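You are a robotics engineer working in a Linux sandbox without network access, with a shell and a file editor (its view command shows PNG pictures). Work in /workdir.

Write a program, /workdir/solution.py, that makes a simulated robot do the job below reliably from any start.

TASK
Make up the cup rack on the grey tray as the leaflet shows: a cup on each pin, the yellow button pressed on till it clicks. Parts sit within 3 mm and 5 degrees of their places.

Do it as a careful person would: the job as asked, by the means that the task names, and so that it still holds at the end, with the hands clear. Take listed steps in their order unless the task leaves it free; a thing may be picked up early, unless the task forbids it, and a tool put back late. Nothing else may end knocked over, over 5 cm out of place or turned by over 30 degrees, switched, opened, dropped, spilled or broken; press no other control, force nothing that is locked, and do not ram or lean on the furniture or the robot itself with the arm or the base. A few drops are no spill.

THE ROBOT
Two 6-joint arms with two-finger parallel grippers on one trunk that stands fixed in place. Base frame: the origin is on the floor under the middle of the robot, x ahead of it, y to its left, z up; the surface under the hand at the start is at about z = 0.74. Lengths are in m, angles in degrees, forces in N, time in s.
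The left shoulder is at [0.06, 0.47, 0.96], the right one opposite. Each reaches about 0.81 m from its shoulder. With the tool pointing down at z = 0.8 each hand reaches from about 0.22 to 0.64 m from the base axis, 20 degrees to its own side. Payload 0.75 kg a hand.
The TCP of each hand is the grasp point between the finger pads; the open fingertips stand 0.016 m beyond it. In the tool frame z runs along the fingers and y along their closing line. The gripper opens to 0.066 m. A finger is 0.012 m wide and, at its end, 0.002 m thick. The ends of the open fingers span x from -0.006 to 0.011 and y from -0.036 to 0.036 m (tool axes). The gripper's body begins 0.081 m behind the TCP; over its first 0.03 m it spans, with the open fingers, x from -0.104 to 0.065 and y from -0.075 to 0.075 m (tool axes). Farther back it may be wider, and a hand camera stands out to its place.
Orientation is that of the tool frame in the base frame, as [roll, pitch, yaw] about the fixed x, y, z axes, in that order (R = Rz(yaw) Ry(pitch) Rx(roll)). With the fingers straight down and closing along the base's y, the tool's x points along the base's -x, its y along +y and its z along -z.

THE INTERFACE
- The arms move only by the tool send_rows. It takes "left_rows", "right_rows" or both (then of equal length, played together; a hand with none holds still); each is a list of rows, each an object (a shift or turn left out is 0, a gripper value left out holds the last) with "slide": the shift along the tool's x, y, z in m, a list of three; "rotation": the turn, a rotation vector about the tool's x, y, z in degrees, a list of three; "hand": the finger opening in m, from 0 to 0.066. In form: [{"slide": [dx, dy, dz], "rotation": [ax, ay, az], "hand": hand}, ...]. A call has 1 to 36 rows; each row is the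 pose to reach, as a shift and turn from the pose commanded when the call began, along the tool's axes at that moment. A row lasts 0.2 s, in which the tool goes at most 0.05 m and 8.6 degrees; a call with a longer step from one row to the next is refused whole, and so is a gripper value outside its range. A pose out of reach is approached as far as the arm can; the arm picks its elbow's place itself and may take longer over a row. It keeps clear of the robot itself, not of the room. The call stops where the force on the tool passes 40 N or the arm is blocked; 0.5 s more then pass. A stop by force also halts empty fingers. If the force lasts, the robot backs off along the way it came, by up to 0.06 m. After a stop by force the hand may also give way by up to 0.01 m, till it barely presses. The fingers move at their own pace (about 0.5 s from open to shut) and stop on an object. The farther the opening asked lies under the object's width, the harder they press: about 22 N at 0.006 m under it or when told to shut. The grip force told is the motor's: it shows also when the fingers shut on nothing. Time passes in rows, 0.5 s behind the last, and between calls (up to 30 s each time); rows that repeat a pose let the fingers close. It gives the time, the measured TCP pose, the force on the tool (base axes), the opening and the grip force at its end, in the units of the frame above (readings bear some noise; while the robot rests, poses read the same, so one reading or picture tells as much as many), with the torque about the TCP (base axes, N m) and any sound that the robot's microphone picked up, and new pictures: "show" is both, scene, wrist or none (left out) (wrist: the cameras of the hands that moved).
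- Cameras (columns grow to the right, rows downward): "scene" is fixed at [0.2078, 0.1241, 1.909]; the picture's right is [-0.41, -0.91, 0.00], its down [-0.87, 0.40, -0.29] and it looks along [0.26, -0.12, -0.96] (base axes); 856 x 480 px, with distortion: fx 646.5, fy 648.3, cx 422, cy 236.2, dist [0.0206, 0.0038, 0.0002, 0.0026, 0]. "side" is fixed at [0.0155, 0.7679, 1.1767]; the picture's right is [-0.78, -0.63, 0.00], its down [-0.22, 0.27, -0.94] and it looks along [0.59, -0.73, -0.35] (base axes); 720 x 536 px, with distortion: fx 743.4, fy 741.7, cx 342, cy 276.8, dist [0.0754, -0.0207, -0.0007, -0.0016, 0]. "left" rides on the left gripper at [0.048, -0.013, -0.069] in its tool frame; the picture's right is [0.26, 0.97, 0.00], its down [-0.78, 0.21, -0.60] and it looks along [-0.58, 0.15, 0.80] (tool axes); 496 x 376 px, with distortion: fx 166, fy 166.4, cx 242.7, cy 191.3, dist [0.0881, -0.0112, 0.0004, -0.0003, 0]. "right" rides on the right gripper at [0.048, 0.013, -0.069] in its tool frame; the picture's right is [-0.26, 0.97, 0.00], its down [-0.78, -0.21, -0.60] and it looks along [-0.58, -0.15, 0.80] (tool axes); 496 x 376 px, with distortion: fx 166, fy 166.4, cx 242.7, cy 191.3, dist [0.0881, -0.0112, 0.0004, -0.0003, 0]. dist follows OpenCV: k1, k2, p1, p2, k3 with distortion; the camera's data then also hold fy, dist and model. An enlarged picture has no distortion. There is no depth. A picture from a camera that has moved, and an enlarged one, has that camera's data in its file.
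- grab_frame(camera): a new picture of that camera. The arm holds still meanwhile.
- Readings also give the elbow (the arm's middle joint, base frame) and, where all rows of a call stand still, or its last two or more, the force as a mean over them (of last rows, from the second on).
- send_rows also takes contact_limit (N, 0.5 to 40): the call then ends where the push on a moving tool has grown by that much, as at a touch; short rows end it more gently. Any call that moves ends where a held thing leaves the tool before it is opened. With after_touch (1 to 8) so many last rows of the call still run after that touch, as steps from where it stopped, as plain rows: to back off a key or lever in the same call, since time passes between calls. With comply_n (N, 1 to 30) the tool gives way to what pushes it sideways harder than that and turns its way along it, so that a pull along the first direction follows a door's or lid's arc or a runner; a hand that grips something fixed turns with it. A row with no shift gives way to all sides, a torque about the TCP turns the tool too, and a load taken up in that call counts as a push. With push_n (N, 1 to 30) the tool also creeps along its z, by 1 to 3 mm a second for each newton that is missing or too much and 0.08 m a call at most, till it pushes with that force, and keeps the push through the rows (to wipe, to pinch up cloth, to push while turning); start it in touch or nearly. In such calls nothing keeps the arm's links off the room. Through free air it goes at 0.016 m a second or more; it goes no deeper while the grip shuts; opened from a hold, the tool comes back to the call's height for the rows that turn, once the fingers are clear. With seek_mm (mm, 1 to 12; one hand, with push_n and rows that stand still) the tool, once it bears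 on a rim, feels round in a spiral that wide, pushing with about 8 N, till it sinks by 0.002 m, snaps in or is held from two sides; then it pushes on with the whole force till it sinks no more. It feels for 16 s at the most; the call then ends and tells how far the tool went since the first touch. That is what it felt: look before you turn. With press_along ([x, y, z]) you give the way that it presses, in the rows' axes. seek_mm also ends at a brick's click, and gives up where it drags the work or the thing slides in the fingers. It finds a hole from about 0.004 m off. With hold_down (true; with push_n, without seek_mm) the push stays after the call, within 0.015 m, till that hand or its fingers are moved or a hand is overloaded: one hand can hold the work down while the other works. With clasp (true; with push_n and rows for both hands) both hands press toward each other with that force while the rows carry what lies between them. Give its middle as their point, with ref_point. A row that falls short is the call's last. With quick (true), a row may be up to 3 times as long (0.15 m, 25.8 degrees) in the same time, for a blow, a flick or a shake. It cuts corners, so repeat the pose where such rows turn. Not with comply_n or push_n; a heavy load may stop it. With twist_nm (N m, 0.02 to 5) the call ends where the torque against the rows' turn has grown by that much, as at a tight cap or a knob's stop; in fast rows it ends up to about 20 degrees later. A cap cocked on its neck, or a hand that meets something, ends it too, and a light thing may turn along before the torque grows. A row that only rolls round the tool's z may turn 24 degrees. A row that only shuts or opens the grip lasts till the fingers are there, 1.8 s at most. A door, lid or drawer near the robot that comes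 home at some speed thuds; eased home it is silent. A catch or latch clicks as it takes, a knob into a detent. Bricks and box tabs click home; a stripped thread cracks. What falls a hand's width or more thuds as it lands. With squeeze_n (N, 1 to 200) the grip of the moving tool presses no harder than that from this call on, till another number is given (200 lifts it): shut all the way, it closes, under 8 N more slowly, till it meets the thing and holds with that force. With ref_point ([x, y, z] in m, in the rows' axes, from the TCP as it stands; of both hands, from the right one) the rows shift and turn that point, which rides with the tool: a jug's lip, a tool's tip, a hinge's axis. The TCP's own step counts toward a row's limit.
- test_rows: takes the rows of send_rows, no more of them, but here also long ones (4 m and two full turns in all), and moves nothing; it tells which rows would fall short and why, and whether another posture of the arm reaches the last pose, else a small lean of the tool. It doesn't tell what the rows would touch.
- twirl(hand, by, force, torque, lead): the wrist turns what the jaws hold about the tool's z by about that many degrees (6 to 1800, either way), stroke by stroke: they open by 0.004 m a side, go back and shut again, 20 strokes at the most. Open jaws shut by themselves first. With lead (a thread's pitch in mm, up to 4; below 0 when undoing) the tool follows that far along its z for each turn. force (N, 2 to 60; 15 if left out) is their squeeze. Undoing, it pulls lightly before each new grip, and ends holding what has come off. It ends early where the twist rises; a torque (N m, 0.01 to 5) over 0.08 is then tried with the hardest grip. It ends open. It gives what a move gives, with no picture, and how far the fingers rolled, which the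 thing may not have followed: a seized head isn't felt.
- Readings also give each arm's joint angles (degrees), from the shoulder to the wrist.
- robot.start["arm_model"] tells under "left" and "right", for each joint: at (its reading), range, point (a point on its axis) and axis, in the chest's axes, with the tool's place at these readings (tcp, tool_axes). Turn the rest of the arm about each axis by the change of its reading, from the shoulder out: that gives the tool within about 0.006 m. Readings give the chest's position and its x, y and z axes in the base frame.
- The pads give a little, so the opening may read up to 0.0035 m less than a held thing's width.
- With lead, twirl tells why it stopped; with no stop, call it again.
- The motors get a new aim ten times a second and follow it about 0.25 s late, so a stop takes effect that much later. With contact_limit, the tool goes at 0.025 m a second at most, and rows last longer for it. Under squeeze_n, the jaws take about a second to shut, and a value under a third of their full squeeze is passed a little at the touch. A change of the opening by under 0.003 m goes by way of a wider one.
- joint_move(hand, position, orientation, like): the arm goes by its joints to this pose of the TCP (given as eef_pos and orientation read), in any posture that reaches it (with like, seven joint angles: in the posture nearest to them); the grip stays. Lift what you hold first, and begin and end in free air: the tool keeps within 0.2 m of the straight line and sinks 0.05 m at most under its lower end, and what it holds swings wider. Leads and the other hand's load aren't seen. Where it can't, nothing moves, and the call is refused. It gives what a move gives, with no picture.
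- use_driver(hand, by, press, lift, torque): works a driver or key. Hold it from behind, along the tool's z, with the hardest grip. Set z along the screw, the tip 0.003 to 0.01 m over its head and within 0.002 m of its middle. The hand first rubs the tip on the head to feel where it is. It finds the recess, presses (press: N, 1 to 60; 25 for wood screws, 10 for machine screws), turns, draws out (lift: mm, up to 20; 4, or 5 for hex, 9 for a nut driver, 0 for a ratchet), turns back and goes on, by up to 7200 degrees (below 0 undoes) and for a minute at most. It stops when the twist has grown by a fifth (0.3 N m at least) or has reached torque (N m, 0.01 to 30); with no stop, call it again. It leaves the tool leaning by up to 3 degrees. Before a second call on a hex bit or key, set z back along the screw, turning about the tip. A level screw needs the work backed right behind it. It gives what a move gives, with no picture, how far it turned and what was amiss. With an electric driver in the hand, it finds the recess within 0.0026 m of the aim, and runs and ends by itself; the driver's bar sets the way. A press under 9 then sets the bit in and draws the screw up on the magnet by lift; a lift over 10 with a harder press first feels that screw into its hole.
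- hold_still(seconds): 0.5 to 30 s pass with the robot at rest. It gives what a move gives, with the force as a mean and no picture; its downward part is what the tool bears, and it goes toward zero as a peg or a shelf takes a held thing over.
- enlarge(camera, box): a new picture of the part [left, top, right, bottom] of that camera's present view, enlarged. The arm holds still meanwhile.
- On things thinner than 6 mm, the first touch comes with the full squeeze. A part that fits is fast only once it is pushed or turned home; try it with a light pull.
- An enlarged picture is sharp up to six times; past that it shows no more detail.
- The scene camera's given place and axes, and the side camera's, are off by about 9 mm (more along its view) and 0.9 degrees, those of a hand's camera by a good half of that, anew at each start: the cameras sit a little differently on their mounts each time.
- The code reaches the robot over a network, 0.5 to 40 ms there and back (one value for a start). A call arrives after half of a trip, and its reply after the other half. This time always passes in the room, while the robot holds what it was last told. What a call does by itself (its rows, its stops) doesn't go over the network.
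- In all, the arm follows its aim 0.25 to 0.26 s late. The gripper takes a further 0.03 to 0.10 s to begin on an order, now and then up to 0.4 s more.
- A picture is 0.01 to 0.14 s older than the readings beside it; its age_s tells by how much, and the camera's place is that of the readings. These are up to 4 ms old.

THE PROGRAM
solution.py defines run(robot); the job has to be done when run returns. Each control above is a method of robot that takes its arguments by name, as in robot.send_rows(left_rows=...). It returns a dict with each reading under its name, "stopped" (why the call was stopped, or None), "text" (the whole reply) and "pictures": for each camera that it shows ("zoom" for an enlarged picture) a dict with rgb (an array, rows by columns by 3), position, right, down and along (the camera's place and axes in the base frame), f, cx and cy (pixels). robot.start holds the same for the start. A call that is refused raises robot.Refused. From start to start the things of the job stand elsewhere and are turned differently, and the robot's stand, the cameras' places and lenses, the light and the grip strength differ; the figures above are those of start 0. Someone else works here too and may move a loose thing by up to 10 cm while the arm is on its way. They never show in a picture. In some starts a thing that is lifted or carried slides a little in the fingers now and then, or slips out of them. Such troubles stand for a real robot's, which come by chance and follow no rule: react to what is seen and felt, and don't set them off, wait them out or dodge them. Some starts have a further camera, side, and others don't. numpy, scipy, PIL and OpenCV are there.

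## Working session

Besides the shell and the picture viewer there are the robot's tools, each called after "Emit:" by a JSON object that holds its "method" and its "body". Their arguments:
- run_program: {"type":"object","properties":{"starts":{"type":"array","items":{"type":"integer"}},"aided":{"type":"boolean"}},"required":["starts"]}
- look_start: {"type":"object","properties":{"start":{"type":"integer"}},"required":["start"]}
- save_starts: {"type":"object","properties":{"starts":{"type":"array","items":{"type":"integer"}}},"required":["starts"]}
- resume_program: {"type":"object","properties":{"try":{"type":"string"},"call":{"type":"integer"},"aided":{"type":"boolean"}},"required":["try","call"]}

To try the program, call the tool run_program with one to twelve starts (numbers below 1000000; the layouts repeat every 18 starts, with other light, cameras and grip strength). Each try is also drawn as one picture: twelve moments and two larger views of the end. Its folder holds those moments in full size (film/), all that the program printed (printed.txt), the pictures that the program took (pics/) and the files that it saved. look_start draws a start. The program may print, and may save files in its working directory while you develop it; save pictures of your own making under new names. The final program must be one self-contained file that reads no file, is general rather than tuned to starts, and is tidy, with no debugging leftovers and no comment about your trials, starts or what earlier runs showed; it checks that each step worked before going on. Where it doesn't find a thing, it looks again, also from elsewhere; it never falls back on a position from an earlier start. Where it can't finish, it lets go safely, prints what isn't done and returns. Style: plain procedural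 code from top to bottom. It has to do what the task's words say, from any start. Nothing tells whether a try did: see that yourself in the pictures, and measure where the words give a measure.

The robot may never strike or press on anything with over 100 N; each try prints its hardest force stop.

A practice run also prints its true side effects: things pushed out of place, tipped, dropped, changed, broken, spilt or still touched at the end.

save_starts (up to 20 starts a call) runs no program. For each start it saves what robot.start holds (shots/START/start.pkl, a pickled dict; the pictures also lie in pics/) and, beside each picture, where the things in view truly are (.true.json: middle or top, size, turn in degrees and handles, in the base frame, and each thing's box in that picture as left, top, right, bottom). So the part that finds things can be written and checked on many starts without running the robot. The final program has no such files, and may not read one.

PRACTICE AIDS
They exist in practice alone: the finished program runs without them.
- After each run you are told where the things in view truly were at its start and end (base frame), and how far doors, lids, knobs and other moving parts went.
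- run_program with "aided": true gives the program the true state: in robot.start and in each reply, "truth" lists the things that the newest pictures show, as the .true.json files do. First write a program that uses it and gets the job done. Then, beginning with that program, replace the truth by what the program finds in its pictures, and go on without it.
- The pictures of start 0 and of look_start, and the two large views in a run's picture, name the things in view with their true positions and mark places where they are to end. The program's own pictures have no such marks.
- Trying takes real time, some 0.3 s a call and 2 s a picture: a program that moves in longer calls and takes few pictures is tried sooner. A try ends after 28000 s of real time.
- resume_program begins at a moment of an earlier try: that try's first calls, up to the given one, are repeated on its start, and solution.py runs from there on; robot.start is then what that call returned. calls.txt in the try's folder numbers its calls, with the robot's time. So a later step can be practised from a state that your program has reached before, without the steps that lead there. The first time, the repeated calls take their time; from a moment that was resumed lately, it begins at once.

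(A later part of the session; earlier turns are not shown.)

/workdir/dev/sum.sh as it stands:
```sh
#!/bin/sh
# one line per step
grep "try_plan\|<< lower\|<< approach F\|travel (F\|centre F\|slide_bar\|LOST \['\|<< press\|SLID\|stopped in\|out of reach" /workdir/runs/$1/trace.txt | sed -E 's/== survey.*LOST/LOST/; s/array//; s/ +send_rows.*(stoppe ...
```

```bash
cd /workdir; for s in 111 121 119 124; do echo "== $s"; sh dev/sum.sh 027_start$s 200 | head -24; done; cat dev/cups.py; ls runs/027_start111; head -20 runs/027_start111/calls.txt
```

```text
== 111

[6 c17 slide_bar 7.5 right bar h10 | slide_bar (True, ([15.5, 0.9, 0. , 0. , -0. , -8.9])) | 
[10 c35 8.3 right bar h10 l28 seat tray [ 0. 0. 20.] | lower (True, ([ 0.6, -0.1, 0. , -0.3, -0.8])) | (True, 'bar') | 
[21 c68 3.0 right button h10 l12 seat tray [-46.2 105. 18. ] | SLID button True [-1. -0.1 -2.7 -0.7 -0.7] | lower (True, ([ 1.3, 0.8, 0.8, 0.2, -0.1])) | press (True, ['snap']) | (True, 'button') | 
[32 c108 0.3 right pin 5 h88 l20 seat bar [ 0. -140. 1.] | lower (True, ([ 0.3, 0.5, -1. , 0.1, -0.7])) | (True, 'pin 5') | 
[43 c141 0.6 right pin 3 h88 l20 seat bar [ 0. -70. 1.] | lower (True, ([ 0.9, -0.1, -0.4, 0.3, -1.8])) | (True, 'pin 3') | 
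[54 c178 0.7 right pin 2 h88 l20 seat bar [0. 0. 1.] | lower (True, ([ 0.5, -0.2, -1. , 0. , 0.3])) | (True, 'pin 2') | 
[65 c216 0.7 right pin 4 h88 l27 seat bar [ 0. 140. 1.] | lower (True, ([ 0.2, 0.4, -1. , -0. , -0.5])) | (True, 'pin 4') | 
[78 c250 0.4 right pin 1 h88 l20 seat bar [ 0. 70. 1.] | lower (True, ([ 0.4, 0.6, -0.7, 0.8, -1.5])) | (True, 'pin 1') | 
[94 c297 0.8 right cup 5 h56 l20 seat pin 5 [ 0. 0. 58.] | centre False | centre False | lower (False, ([ 1.8, -1.1, 138.1, -0. , 0.3])) | lower (True, ([-0.2, 1.8, -0.5, 0.3, 0.1])) | (False, 'cup 5'
[115 c368 0.5 right pin 2 h88 l20 seat bar [ 0. -70. 1.] | lower (True, ([ 0.7, -0.2, -0.9, 0.1, 0. ])) | (True, 'pin 2') | LOST ['pin 3', 'pin 4'] | 
[132 c430 0.5 right pin 1 h88 l20 seat bar [0. 0. 1.] | lower (True, ([ 0.7, -0.2, -1. , 0.5, -0.3])) | (True, 'pin 1') | LOST ['pin 3', 'pin 4'] | 
[154 c507 inf | (False, None) | LOST ['pin 3', 'pin 4'] | 
[161 c538 inf | (False, None) | LOST ['pin 3', 'pin 4'] | 
[168 c569 inf | (False, None) | LOST ['pin 3', 'pin 4'] | 
[175 c600 inf | (False, None) | LOST ['pin 3', 'pin 4'] | 
[182 c631 inf | (False, None) | LOST ['pin 3', 'pin 4'] | 
[189 c662 inf | (False, None) | LOST ['pin 3', 'pin 4'] | 
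[196 c693 inf | (False, None) | LOST ['pin 3', 'pin 4'] | 

== 121
LOST ['cup 5'] | 
[6 c16 slide_bar 7.3 right bar h10 | slide_bar (True, ([-3.5, 2.7, -0. , 0. , -0. , 2.8])) | 
[10 c35 5.5 right bar h10 l28 seat tray [ 0. 0. 20.] | lower (True, ([-0.2, -0.3, -0. , -0.2, -0.4])) | (True, 'bar') | 
[21 c70 2.8 right button h10 l20 seat tray [-46.2 105. 18. ] | lower (True, ([ 1.2, 0.7, 1. , -0.1, -0.3])) | press (True, ['snap']) | (True, 'button') | 
[32 c106 0.2 right pin 3 h88 l20 seat bar [ 0. -140. 1.] | lower (True, ([ 1. , 0.6, -1.2, 0.2, -1.6])) | (True, 'pin 3') | 
[47 c152 0.5 right pin 5 h88 l20 seat bar [ 0. -70. 1.] | lower (True, ([ 0.9, -0.1, -0.7, 0.7, -1.8])) | (True, 'pin 5') | 
[58 c186 0.5 right pin 2 h88 l20 seat bar [0. 0. 1.] | lower (True, ([ 0.7, 0. , -0.9, 1.1, -0.5])) | (True, 'pin 2') | 
[69 c220 0.6 right pin 4 h88 l27 seat bar [ 0. 140. 1.] | lower (True, ([ 1.1, 0.7, -1. , 1. , -1.6])) | (True, 'pin 4') | LOST ['pin 2', 'pin 4'] | 
[86 c287 0.5 right pin 1 h88 l20 seat bar [0. 0. 1.] | SLID pin 1 True [-10.3 -2.5 1. -1.6 6.8] | lower (True, ([ 0.5, -0.6, -0.7, 0.3, 0. ])) | (True, 'pin 1') | LOST ['pin 2', 'pin 4'] | 
[115 c396 inf | (False, None) | LOST ['pin 2', 'pin 4'] | 
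[122 c427 inf | (False, None) | LOST ['pin 2', 'pin 4'] | 
[129 c458 inf | (False, None) | LOST ['pin 2', 'pin 4'] | 
[136 c489 inf | (False, None) | LOST ['pin 2', 'pin 4'] | 
[143 c520 inf | (False, None) | LOST ['pin 2', 'pin 4'] | 
[150 c551 inf | (False, None) | LOST ['pin 2', 'pin 4'] | 
[157 c582 inf | (False, None) | LOST ['pin 2', 'pin 4'] | 

== 119

[6 c16 slide_bar 10.1 right bar h10 | slide_bar (True, ([ 2.5, 27.8, 0. , 0. , -0. , -1.7])) | LOST ['pin 1'] | 
[16 c63 6.1 right bar h10 l20 seat tray [ 0. 0. 20.] | lower (True, ([ 0.3, -0.7, -0.3, -0.1, -0.3])) | (True, 'bar') | LOST ['pin 1'] | 
[33 c122 8.9 right button h10 l41 seat tray [-46.2 105. 18. ] | lower (True, ([ 2.1, 0.6, 1.4, -0. , -0.5])) | press (True, ['snap']) | (True, 'button') | LOST ['pin 1'] | 
[50 c188 0.1 right pin 3 h88 l20 seat bar [ 0. -140. 1.] | lower (True, ([ 0.7, 0.3, -1.3, 0.6, -0.4])) | (True, 'pin 3') | 
[61 c222 0.5 right pin 5 h88 l20 seat bar [ 0. -70. 1.] | lower (True, ([ 0.4, 0.1, -1. , 0.2, 0.1])) | (True, 'pin 5') | 
[76 c269 0.5 right pin 2 h88 l20 seat bar [0. 0. 1.] | lower (True, ([ 0.7, -0.3, -1.1, 0.3, 0. ])) | (True, 'pin 2') | 
[87 c310 1.1 right pin 4 h88 l33 seat bar [ 0. 140. 1.] | lower (True, ([ 0.4, 0.2, -0.6, 0.7, -0.5])) | (True, 'pin 4') | 
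[98 c346 0.5 right pin 1 h88 l20 seat bar [ 0. 70. 1.] | lower (True, ([-0.4, -0.2, -0.4, -0.2, 0.4])) | (True, 'pin 1') | 
[109 c389 0.9 right cup 4 h56 l27 seat pin 3 [ 0. 0. 58.] | SLID cup 4 True [0.3 1.4 6.8 0.3 0.2] | lower (True, ([ 0.5, -1. , 0.7, -0. , 0.3])) | (True, 'cup 4') | LOST ['pin 1', 'pin 2', 'pin 3', 'p
[128 c451 inf | (False, None) | LOST ['pin 4', 'cup 4', 'pin 5'] | 
[135 c482 0.1 right pin 1 h88 l20 seat bar [ 0. -140. 1.] | lower (True, ([ 0.4, 0.1, -1.5, -0.5, 0.4])) | (True, 'pin 1') | LOST ['pin 4', 'cup 4', 'pin 5'] | 
[152 c547 0.5 right pin 3 h88 l20 seat bar [ 0. -70. 1.] | lower (True, ([ 0.3, -0.2, -1. , 0.2, -0.1])) | (True, 'pin 3') | LOST ['pin 4', 'cup 4', 'pin 5'] | 
[169 c609 1.3 right pin 2 h88 l33 seat bar [0. 0. 1.] | lower (True, ([ 0.2, 0. , -0.8, -0. , 0.2])) | (True, 'pin 2') | LOST ['pin 4', 'cup 4', 'pin 5'] | 
[186 c679 inf | (False, None) | LOST ['pin 4', 'cup 4', 'pin 5'] | 
[193 c710 inf | (False, None) | LOST ['pin 4', 'cup 4', 'pin 5'] | 
[200 c741 inf | (False, None) | LOST ['pin 4', 'cup 4', 'pin 5'] | 
[207 c772 inf | (False, None) | LOST ['pin 4', 'cup 4', 'pin 5'] | 
[214 c803 inf | (False, None) | LOST ['pin 4', 'cup 4', 'pin 5'] | 
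[221 c834 inf | (False, None) | LOST ['pin 4', 'cup 4', 'pin 5'] | 
[228 c865 inf | (False, None) | LOST ['pin 4', 'cup 4', 'pin 5'] | 

== 124

[6 c17 slide_bar 4.4 right bar h10 | slide_bar (True, ([-7. , 18.9, 0. , -0. , -0. , 1.5])) | 
[10 c37 4.3 right bar h10 l20 seat tray [ 0. 0. 20.] | SLID bar True [-0. -0.5 -4.7 -0.4 0.3] | lower (True, ([ 0.6, 0. , 0. , -0.3, -0.2])) | (True, 'bar') | 
[21 c73 2.3 right button h10 l5 seat tray [-46.2 105. 18. ] | lower (True, ([ 1.1, 0.5, 0.9, 0.3, -0. ])) | press (True, ['snap']) | (True, 'button') | 
[32 c111 0.2 right pin 5 h88 l20 seat bar [ 0. -140. 1.] | lower (True, ([ 0.6, 0.1, -1.3, 0.1, -0.2])) | (True, 'pin 5') | 
[43 c150 0.5 right pin 3 h88 l20 seat bar [ 0. -70. 1.] | lower (True, ([ 0.4, -0.4, -1.3, -0.5, 0.3])) | (True, 'pin 3') | 
[60 c203 0.7 right pin 2 h88 l20 seat bar [0. 0. 1.] | lower (True, ([ 1. , 0.1, -0.2, 0.8, -2.5])) | (True, 'pin 2') | 
[71 c246 0.4 right pin 4 h88 l20 seat bar [ 0. 70. 1.] | lower (True, ([-0.2, 0.4, -0.8, 0.1, -0.3])) | (True, 'pin 4') | 
[82 c286 0.5 right pin 1 h88 l20 seat bar [ 0. 140. 1.] | lower (True, ([ 0.4, 0. , -1. , -0.3, -0.6])) | (True, 'pin 1') | 
[109 c371 0.1 right cup 1 h56 l20 seat pin 5 [ 0. 0. 58.] | lower (True, ([-0.6, 0.9, -0.8, -0.7, 0.3])) | (True, 'cup 1') | 
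[120 c407 0.9 right cup 2 h56 l20 seat pin 3 [ 0. 0. 58.] | lower (True, ([ 1. , 1.5, -0.8, -0.4, 0.1])) | (True, 'cup 2') | 
[131 c445 5.6 left cup 4 h56 l20 seat None [350. 0. 740.] | lower (True, ([ 0.1, -1.8, -0.5, -0.1, -0. ])) | (True, 'cup 4') | 
[142 c479 0.6 right cup 4 h56 l20 seat pin 2 [ 0. 0. 58.] | lower (True, ([-0.4, 0.9, -0.6, -0.4, -0.3])) | (True, 'cup 4') | 
[153 c518 3.6 left cup 3 h76 l37 seat pin 4 [ 0. 0. 58.] | lower (True, ([ 1.9, -0. , -0.5, -0. , 0.1])) | (True, 'cup 3') | 
[164 c560 1.3 left cup 5 h56 l27 seat pin 1 [ 0. 0. 58.] | SLID cup 5 True [ 1.6 2.1 6.3 1.2 -0.3] | lower (True, ([-0.5, -0.6, 1.1, 0.4, -0.6])) | (True, 'cup 5') | LOST ['cup 2', 'cup 3', 'pin 4', '
[186 c623 inf | (False, None) | LOST ['cup 3', 'pin 4', 'cup 4', 'pin 5'] | 
[192 c654 inf | (False, None) | LOST ['cup 3', 'pin 4', 'cup 4', 'pin 5'] | 
[198 c685 inf | (False, None) | LOST ['cup 3', 'pin 4', 'cup 4', 'pin 5'] | 
[204 c716 inf | (False, None) | LOST ['cup 3', 'pin 4', 'cup 4', 'pin 5'] | 
[210 c747 inf | (False, None) | LOST ['cup 3', 'pin 4', 'cup 4', 'pin 5'] | 
[216 c778 inf | (False, None) | LOST ['cup 3', 'pin 4', 'cup 4', 'pin 5'] | 
[222 c809 inf | (False, None) | LOST ['cup 3', 'pin 4', 'cup 4', 'pin 5'] | 

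import re,sys
for run in sys.argv[2:]:
    L=open(f'/workdir/runs/{run}/trace.txt').read().split('\n')
    on=False
    for i,l in enumerate(L):
        if '>> try_plan' in l:
            on=('name='+sys.argv[1] in l) and 'seat None' not in l
            head=re.sub(r'.*hand=(.).*name=(\S+ ?\d?) height=(\d+) lean=(\d+).*seat (.*)\[.*',r'\1 \2 l\4 \5',l)
        if on and '<< centre True' in l:
            t=int(re.search(r' (\d+)s\]',l)[1]); out=[]
            e=[x for x in L[i-3:i] if ' err' in x]
            if e: out.append('e0'+re.sub(r'\s+',' ',re.search(r'err (\[.*?\])',e[-1])[1]))
            for m in L[i+1:i+40]:
                t2=int(re.search(r' (\d+)s\]',m)[1])
                if 'send_rows' in m: out.append('n%s:%ds'%(re.search(r"'n': (\d+)",m)[1],t2-t))
                if ' err' in m: out[-1]+=re.sub(r'\s+',' ',re.search(r'err (\[.*?\])',m)[1])
                if 'locate '+sys.argv[1] in m: out.append('slid'+re.sub(r'\s+',' ',re.search(r'step (\[\s*\S+\s+\S+\s+\S+)',m)[1])+']')
                t=t2
                if 'try_plan' in m or 'centre' in m: break
            print(run[-2:],re.search(r'c\d+',l)[0],head,' '.join(out)[:190])
calls.txt
end.pkl
film
film.png
ov
pics
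printed.txt
solution.py
states.pkl
trace.txt
1 0.8 s joint_move
2 8.6 s send_rows
3 9.7 s send_rows
4 10.5 s joint_move
5 15.7 s send_rows
6 15.7 s grab_frame
7 19.8 s enlarge
8 20.0 s enlarge
9 26.2 s send_rows
10 26.2 s grab_frame
11 33.3 s send_rows
12 39.5 s send_rows
13 39.5 s grab_frame
14 47.1 s send_rows
15 47.2 s grab_frame
16 47.5 s enlarge
17 47.7 s enlarge
18 60.3 s send_rows
19 61.2 s send_rows
20 61.3 s grab_frame
```

```bash
cd /workdir; python3 dev/cups.py pin 027_start111 027_start121 027_start119 027_start124 027_start109; python3 dev/cups.py cup 027_start119 027_start124 027_start109 027_start110
```

```text
11 c126 r pin 5 l20 bar  e0[ 0.3 -0.1 -0.6] n5:1s[ 0.2 0. -0.8] n7:3s[-0.7 0.4 1.6] slid[ 0.2 -0.2 0.4] n2:2s n2:1s n2:1s n2:2s n13:1s[-1. 0.4 1.8]
11 c163 r pin 3 l20 bar  e0[1.9 0.3 0.5] n6:1s[-0.1 0.6 -0.2] n7:3s[-1.4 0.3 2. ] slid[ 1.8 0.5 0.5] n2:1s n2:2s n2:1s n2:1s n13:2s[-0.4 -0.7 0.4]
11 c200 r pin 2 l20 bar  e0[-0.3 1. -0.9] n6:2s[ 1. -0.2 1.2] n7:2s[ 1.9 -0.1 1.3] slid[-1.7 -0. 0.3] n2:2s n2:1s n2:1s n2:1s n13:2s[ 1.8 -2. 2.5]
11 c234 r pin 4 l27 bar  e0[-0. 0.6 0.7] n5:2s[ 0.2 1. -0.4] n8:3s[-0.2 0.3 1.5] slid[-0. -0.1 0.2] n2:3s n2:2s n2:1s n2:1s n13:1s[0.2 0.6 2.1]
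11 c272 r pin 1 l20 bar  e0[-1.2 -0.4 1.1] n8:3s[3.6 5.1 9.3] n5:2s[-0.3 0.8 -3.9] slid[-5.2 -0.5 0.4] slid[-0. -0. -0.] n4:1s[0.2 2.1 0.1] n2:1s[-0.4 1.6 0.7] n2:1s[-0.4 -0.1 -0.8]
11 c281 r pin 1 l20 bar  e0[-0.4 -0.1 -0.8] n6:2s[ 0.5 -0. 4. ] n7:3s[ 0.2 -1.2 1.9] slid[ 1.6 0.7 0.2] n2:4s n2:4s n2:4s n2:4s n13:7s[ 0.9 -1.4 6.6]
11 c388 r pin 2 l20 bar  e0[0.3 0.1 1.5] n7:4s[ 1.1 0.6 -0.3] n7:3s[1.8 0.1 1.4] slid[-0.9 -0.7 0.5] n2:3s n2:1s n2:2s n2:0s n13:2s[-0.4 -1.9 0.1]
11 c452 r pin 1 l20 bar  e0[1.6 2.3 0.1] n6:2s[5. 3.4 9.1] n6:2s[-0.2 -0.8 -2.6] slid[-0.4 -1.5 0.9] slid[-1.2 -2.4 0.1] n3:2s[1.7 0.7 1.9] slid[-0. 0. -0.1] n3:2s[-0.6 1.2 2.5] n3:1s[-0.8 -2. 1. ] n2:2s[-0.3 0.7 -0
11 c464 r pin 1 l20 bar  e0[ 0.9 1. -0.4] n6:2s[ 0.3 0.6 -0.3] n7:3s[-0.1 -0.1 1.2] slid[ 0.1 0.4 0.3] n2:2s n2:1s n2:2s n2:1s n13:2s[-0.3 -0.7 2.7]
21 c128 r pin 3 l20 bar  e0[-1. -1. -0.5] n8:2s[5.9 4. 8.7] n5:1s[-0.7 0.1 -0.3] slid[-6.9 -0. 0.4] n4:2s[1.9 1.3 2.2] n3:2s[ 0.2 0.3 -1.5] slid[ 0. -0. 0.] n2:1s[ 0.4 -0.4 -0.4]
21 c137 r pin 3 l20 bar  e0[ 0.4 -0.4 -0.4] n5:1s[0.2 0.3 1.3] n7:2s[-1.2 -0.7 1.6] slid[ 2.4 0.3 0.1] n2:1s n2:1s n2:0s n2:1s n12:2s[0.1 0. 4.3]
21 c171 r pin 5 l20 bar  e0[ 0.2 -0.3 -0.7] n6:3s[-0.1 -0.2 2.1] n7:2s[-1.3 -1.3 1.8] slid[ 2.1 1.1 0.4] n2:1s n2:2s n2:1s n2:0s n13:2s[-1.4 -1.6 2.5]
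21 c204 r pin 2 l20 bar  e0[-0. -0. -0.5] n5:1s[ 0.3 -0.5 2.1] n7:2s[ 0.8 -1.4 1.4] slid[-0. 1.3 0.3] n2:2s n2:1s n2:1s n2:1s n13:3s[ 1.1 -3.1 3.3]
21 c244 r pin 4 l27 bar  e0[-2.7 -0.8 -0.9] n6:2s[0.5 0.4 3.9] n8:3s[-0.4 -2.1 1.7] slid[ 2.6 0.8 0.2] n2:1s n2:3s n2:3s n2:2s n12:7s[ 0.6 -1.1 4.1]
21 c313 r pin 1 l20 bar  e0[-0.9 0.9 -1.8] n6:3s[ 6.5 1.2 10.1] n5:2s[-2.1 -3.3 -4.2] slid[-10.3 -2.5 1.] n6:2s[0.6 2.7 0.4] n2:1s[-3.5 -1.1 -0.5] n3:1s[-1. 2.2 0.5] n2:2s[ 1.2 -0.9 0.4] slid[ 0. -0. 0.] n2:1s[0.9 2
21 c328 r pin 1 l20 bar  e0[-0.4 0.9 -0.6] n8:3s[ 2.8 1.1 10.2] n4:2s[-3. -1.4 -4.1] slid[-2.6 -0.7 0.2] n3:1s[2. 0.8 0.1] n2:1s[ 0.8 -0.8 -0.1] slid[ 0. 0.1 0.] n3:1s[ 1.6 -1.6 2.7] n3:2s[-0.3 -3. 0.9] n2:2s[-0.3 3
21 c341 r pin 1 l20 bar  e0[0.5 0.4 0.2] n5:2s[ 4.9 3.1 10.2] n5:2s[-1.8 0.4 -1.1] slid[-3.2 -1.5 0.1] n3:2s[1. 1.6 1.5] slid[ 0. 0. -0.] n4:2s[-0.3 1.6 1.3] n3:1s[-2.3 -0.6 -0.4] n2:1s[ 1. -0.4 0.5] n3:1s[ 1.2 0.1 
21 c353 r pin 1 l20 bar  e0[-0. -1.2 -1.2] n6:2s[0.2 0.7 1.6] n7:3s[ 0.7 -1.1 2.3] slid[-0.6 0.7 0.1] n2:2s n2:2s n2:1s n2:1s n12:3s[-0.1 -0.6 4.2]
19 c207 r pin 3 l20 bar  e0[-0.1 -0.7 -0.5] n6:3s[0.6 0.5 0.5] n7:2s[ 0.4 -1. 1.7] slid[ 0.4 1.1 0.2] n2:1s n2:1s n2:1s n2:1s n13:1s[-1.4 -1.1 3.3]
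19 c244 r pin 5 l20 bar  e0[ 0.9 0.7 -0. ] n6:1s[6.9 3.7 9.5] n4:2s[-1.7 0.1 -1.1] slid[-3.8 -0.9 0.1] n3:1s[2.7 1.2 2.9] n3:2s[2.1 0.8 0.2] n3:1s[-0.8 -0.9 -1.3] slid[-0.1 0.1 0.] n3:2s[-0.4 0.2 0.8]
19 c254 r pin 5 l20 bar  e0[-0.4 0.2 0.8] n5:1s[0.8 0.3 0.6] n7:3s[ 0.7 -0.1 2. ] slid[-0.6 0.1 0.2] n2:1s n2:1s n2:1s n2:0s n12:2s[0.7 1. 4.6]
19 c294 r pin 2 l20 bar  e0[2.9 2.7 2.6] n8:2s[ 0.1 -0.3 0.6] n7:3s[ 1.1 -0.1 2.1] slid[-0.5 0.1 0.1] n2:3s n2:2s n2:1s n2:1s n13:2s[-0.8 -2.1 0.7]
19 c330 r pin 4 l33 bar  e0[-0.3 0.6 1.5] n8:3s[ 1.2 -0.3 4.2] n8:4s[ 0.3 -1.4 2.4] slid[ 1. 1. 0.1] n2:2s n2:1s n2:1s n2:1s n12:2s[ 1.9 -0.1 5.9]
19 c373 r pin 1 l20 bar  e0[-2.2 -1.5 -0.9] n6:2s[1.4 0.9 0. ] n7:4s[0.6 0.6 1.8] slid[-0.9 -0.2 0.2] n2:2s n2:2s n2:1s n2:1s n12:2s[-0.5 1.9 4.6]
19 c505 r pin 1 l20 bar  e0[-0.4 -1.2 2. ] n8:2s[ 2.2 0.7 -0.4] n7:3s[1.6 1. 1.3] slid[-1.4 -1.5 0.3] n2:2s n2:2s n2:1s n2:1s n13:2s[-0.1 0.2 2.4]
19 c567 r pin 3 l20 bar  e0[ 0.5 -0.1 -0.3] n8:2s[-0.1 0.2 0.5] n7:3s[ 0.2 -0.9 2.2] slid[ 0. 0. 0.3] n2:2s n2:1s n2:2s n2:1s n13:2s[-2. -1.1 2.3]
19 c636 r pin 2 l33 bar  e0[-0.5 0.2 -1.1] n6:1s[1.7 0.4 2.8] n7:3s[1.5 0.1 2.3] slid[-0.5 -0.9 0.1] n2:2s n2:1s n2:1s n2:1s n12:2s[0.8 0.5 5.4]
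24 c135 r pin 5 l20 bar  e0[2.4 0.4 1.1] n6:2s[ 1.8 -0.1 0.8] n7:2s[1.1 0.1 1.7] slid[-0.7 0.4 0.3] n2:1s n2:1s n2:1s n2:1s n13:2s[-1.4 -1.7 4. ]
24 c175 r pin 3 l20 bar  e0[ 1.3 -1.8 2.1] n8:2s[5.1 1.4 9.6] n4:2s[-0.6 0.1 -2.3] slid[-2.1 -0.9 0.1] n3:1s[2.5 0.1 0.5] n2:1s[0.2 0. 0.8] slid[-0. 0.1 -0.] n3:1s[ 0.4 -0.8 1.4] n3:1s[-1.9 -2.5 -1.7] n2:2s[0.9 1.9 
24 c188 r pin 3 l20 bar  e0[-2.5 -0.9 -1. ] n6:2s[1.7 1.2 1.6] n7:3s[1.7 0.5 1.9] slid[-1.5 -0.4 0.3] n2:2s n2:1s n2:1s n2:1s n13:1s[2.3 0.3 6.5]
24 c231 r pin 2 l20 bar  e0[2.3 1.2 1.1] n5:1s[0.8 0.4 2.1] n7:4s[-2.1 -1.5 2.7] slid[ 3.4 1.1 0.3] n2:2s n2:3s n2:1s n2:0s n13:3s[-1.9 -0.8 2.9]
24 c270 r pin 4 l20 bar  e0[ 0.3 -2.1 0. ] n6:3s[1.2 1.1 1.1] n7:2s[0.5 0.2 2.1] slid[-0.3 0.1 0.1] n2:1s n2:2s n2:1s n2:1s n13:2s[-0.9 1.1 3.5]
24 c308 r pin 1 l20 bar  e0[1.5 2.9 1.7] n6:2s[4.3 4.6 9.4] n5:2s[-4.4 -3.4 -6.5] slid[-3.8 -0. 0.3] n3:2s[1.1 2.6 0.6] n3:1s[-1.5 0.3 -0.5] slid[ 0. -0. 0.] n3:1s[0.7 2.3 4.7] n2:1s[ 1.9 1.3 -0.3] n3:1s[-1.5 -2.4 -
24 c321 r pin 1 l20 bar  e0[ 1.7 -0.6 0.4] n6:3s[ 4.9 4.7 10.2] n5:2s[-0.9 -1.6 -3.5] slid[-3.1 0.1 0.1] n3:1s[0.9 2.8 1.2] n2:1s[-0.6 1.6 0.1] slid[ 0. -0. -0.] n3:1s[-1.1 0.6 2.5] n3:2s[-0. -0.5 1.7]
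24 c331 r pin 1 l20 bar  e0[-0. -0.5 1.7] n8:3s[3.6 3.7 9.9] n5:2s[-0.4 -1.1 -3.3] slid[-2.2 -0.1 0.] n3:2s[1.1 2. 1.4] n2:1s[0.1 0.5 1.1] slid[-0.1 -0. -0.] n3:2s[-0.4 0.7 1.5] n3:1s[-2.8 -1. -0.7] n2:1s[-0.9 -1.2 
24 c344 r pin 1 l20 bar  e0[2.7 1.3 0.8] n8:3s[3.4 3.9 9.8] n5:2s[-2.9 -0.9 -2.8] slid[-1.6 -0. 0.1] slid[ 0. -0. -0.] n3:2s[1.1 1.8 2.3] n2:1s[-0.5 1.8 -0. ] n2:0s[ 0.1 -1. -0.7] n3:1s[ 0.4 -1. -0.9] n3:1s[-1.9 -0.
24 c355 r pin 1 l20 bar  e0[-1.9 -0.3 -0. ] n6:2s[0.7 1.8 4.4] n7:4s[0.5 0.2 2.3] slid[-0.5 -0.4 0.1] n2:2s n2:2s n2:2s n2:1s n12:3s[0.7 0.1 6.7]
09 c115 r pin 3 l20 bar  e0[-0.2 0.3 0.4] n5:1s[ 0.4 0.4 -0.6] n7:2s[-0.3 0.1 1.1] slid[ 0.1 0. 0.2] n2:1s n2:1s n2:1s n2:1s n13:2s[-0.8 -1.3 2.4]
09 c149 r pin 2 l20 bar  e0[-0.2 -0.3 0.1] n5:2s[-0.2 0.1 0.2] n7:2s[0.5 0.2 1.9] slid[-0.6 -0.2 0.2] n2:1s n2:1s n2:1s n2:1s n13:1s[-1.4 -2.3 1.5]
09 c186 r pin 5 l20 bar  e0[1. 0.6 0.9] n8:2s[ 5.1 2.4 11.2] n5:3s[-1.9 -2. -1.2] slid[ 0.6 -1.8 0.3] n4:1s[-1.4 1.1 0.3] slid[ 0.3 -0.1 0.1] slid[-3.1 1.4 -1.3] n4:1s[2.1 2. 1.4] n2:1s[-0.3 -2.4 -0.5] n3:1s[0.5 0.9
09 c198 r pin 5 l20 bar  e0[ 0.2 -0. -1.9] n5:2s[5.5 2.5 9.9] n4:1s[-0.4 -1.6 0.5] slid[-3.2 0.2 0.2] n3:1s[1.3 1.3 1.4] n3:1s[0.3 0.2 0.7] slid[-0. -0. -0.] n2:1s[0.9 0.9 1.2] n3:2s[-2.5 -1. -2. ] n2:0s[-0.4 1.2 0.
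09 c211 r pin 5 l20 bar  e0[-0.5 1.1 -0.9] n6:2s[2.2 0.4 0.5] n7:2s[ 2. -0.4 2.3] slid[-1.8 0.4 0.1] n2:1s n2:1s n2:1s n2:1s n12:1s[ 2.3 -0.4 3.8]
09 c247 r pin 4 l20 bar  e0[-0.2 0.1 -0.9] n6:2s[1.2 0.7 1.6] n7:4s[ 1. -0.6 1.8] slid[-1.1 0.5 0.2] n2:2s n2:2s n2:1s n2:1s n13:2s[-1.6 -0.4 2.3]
09 c283 r pin 1 l20 bar  e0[-0.5 0.1 0.4] n8:2s[1.1 0.1 4.6] n7:5s[ 0.4 -0.9 1.8] slid[ 0.2 0.5 0.2] n2:2s n2:2s n2:2s n2:0s n12:2s[-1. 1.6 5.8]
19 c408 r cup 4 l27 pin 3  e0[ 0.3 -0.7 0.5] n5:2s[ 0.1 0.5 -0.2] n10:4s[-0. 2.6 1.1] n6:6s[-0.7 -1.9 -3.2] slid[0.3 1.4 6.8] n2:14s n2:5s n2:2s n2:2s n10:6s[-1.3 1.5 3.9]
24 c391 r cup 1 l20 pin 5  e0[0.3 0.3 1.3] n7:3s[-0.9 -0.1 1.7] n10:3s[ 0.2 1.1 -0.7] n4:2s[0.2 1. 2.5] slid[-0.5 -0.9 0.2] n2:2s n2:3s n2:1s n2:1s n11:2s[-0.8 0.8 3.3]
24 c429 r cup 2 l20 pin 3  e0[-2.2 -1.3 -1.8] n6:2s[1.6 1.4 0.7] n10:7s[1. 2.3 1.2] n6:4s[0.9 2.6 2. ] slid[-0.2 -0.6 0.] n2:5s n2:2s n2:2s n2:1s n10:2s[-1.3 1.5 1.7]
24 c501 r cup 4 l20 pin 2  e0[-0.1 0.9 -0.3] n6:2s[-0.4 0.5 1.4] n10:2s[1.1 1.7 1.6] n6:2s[-0.6 1.2 2.1] slid[-0. -0.2 0.1] n2:2s n2:3s n2:1s n2:1s n11:1s[-1.7 -0.7 0.2]
24 c543 l cup 3 l37 pin 4  e0[ 0.8 0.1 -0.1] n5:1s[ 1.6 -1.2 1.8] n11:4s[2. 0.1 4.5] n6:5s[1.9 1. 3.6] slid[-0.6 -0.1 0.1] n2:3s n2:3s n2:1s n2:1s n8:1s[-0. -1.6 1.4]
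24 c579 l cup 5 l27 pin 1  e0[ 0.3 0.2 -0.3] n6:1s[0.5 0.3 2.9] n11:5s[0.7 1.5 3.1] n6:7s[-2.7 0.9 -2.2] slid[ 1.6 2.1 6.3] n2:23s n2:5s n2:4s n2:5s n10:9s[0.4 1.4 2.2]
09 c321 r cup 5 l20 pin 3  e0[-0.8 -0.4 1.7] n8:2s[2.3 0.6 0.5] n10:4s[ 2.7 0.7 -0.6] n5:2s[3.8 0.5 2.6] slid[-1.1 -0.4 0.] n2:2s n2:2s n2:1s n2:1s n11:2s[0.9 0.2 2.1]
09 c361 r cup 4 l33 pin 2  e0[ 1. -1.3 1.6] n6:2s[ 2.5 -0.1 0.6] n10:5s[2.4 1.8 0.2] n5:3s[1.8 2.4 1.9] slid[-0.4 -0.9 0.1] n2:3s n2:1s n2:2s n2:1s n8:1s[-0.6 1.2 2.6]
09 c432 r cup 1 l20 pin 5  e0[ 0.6 0.1 -1.8] n5:2s[0. 1.3 1. ] n10:3s[0.6 1.2 1.2] n6:4s[-0.6 0.6 2.3] slid[ 0.2 -0. 0.1] n2:3s n2:1s n2:1s n2:1s n11:2s[-1.6 0.8 0. ]
09 c466 l cup 2 l41 pin 4  e0[-0.4 -0.7 -0.5] n5:1s[-0.4 0.3 -0.6] n11:5s[ 0.4 -0.3 2.9] n7:4s[-0.2 0.8 3.3] slid[ 0.2 -0.3 0.3] n2:5s n2:2s n2:2s n2:1s n8:2s[0.6 1.1 3.3]
09 c503 l cup 3 l33 pin 1  e0[ 0.6 0.8 -1.4] n5:2s[1.6 1.2 0.4] n10:4s[ 1. -0.2 2. ] n6:4s[ 0.2 -2.1 4.6] slid[-1.4 0.7 -0.2] n2:5s n2:4s n2:1s n2:1s n10:1s[1. 0.2 3. ]
10 c329 l cup 5 l20 pin 3  e0[ 0.7 -0. 0.1] n5:2s[-0.6 -1.5 -0.8] n10:5s[ 0.3 -0.5 -0.5] n4:2s[ 0.2 -0.2 2.4] slid[-0.5 -0.2 0.] n2:2s n2:1s n2:2s n2:1s n11:2s[-1. -0.7 4.1]
10 c364 l cup 2 l20 pin 2  e0[0.6 0.4 1. ] n7:3s[-0.4 1.5 -1.3] n10:5s[ 1.1 2.5 -0.9] n5:7s[0.1 0.7 2.2] slid[ 0.2 0. 0.1] n2:3s n2:3s n2:2s n2:1s n10:2s[-2.1 -0. 0.7]
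10 c399 l cup 4 l12 pin 5  e0[ 0.7 -0.3 0.6] n6:3s[-0.4 -0.3 -0.9] n10:6s[ 1.7 -0.5 0.2] n5:4s[ 0.2 -1.1 1.8] slid[-0.6 0.4 0.1] n2:2s n2:3s n2:1s n2:1s n10:2s[-1.2 0.4 1.3]
10 c436 l cup 3 l5 pin 1  e0[-0.6 -0.5 -0.8] n6:2s[-1. -0.1 -2.1] n10:6s[0.3 0.3 0.9] n6:4s[ 0.9 -0.1 2.2] slid[-0.3 0. 0.] n2:3s n2:3s n2:1s n2:1s n10:2s[-2.7 0.3 0.4]
10 c472 l cup 1 l20 pin 4  e0[0.7 0.4 0.1] n6:2s[1.1 0.1 0.5] n10:4s[-0.2 -0.6 -0.5] n5:3s[ 0.3 -1.8 1.8] slid[-0.6 0.7 0.2] n2:3s n2:5s n2:1s n2:0s n11:2s[-1.3 -1.1 0.6]
```

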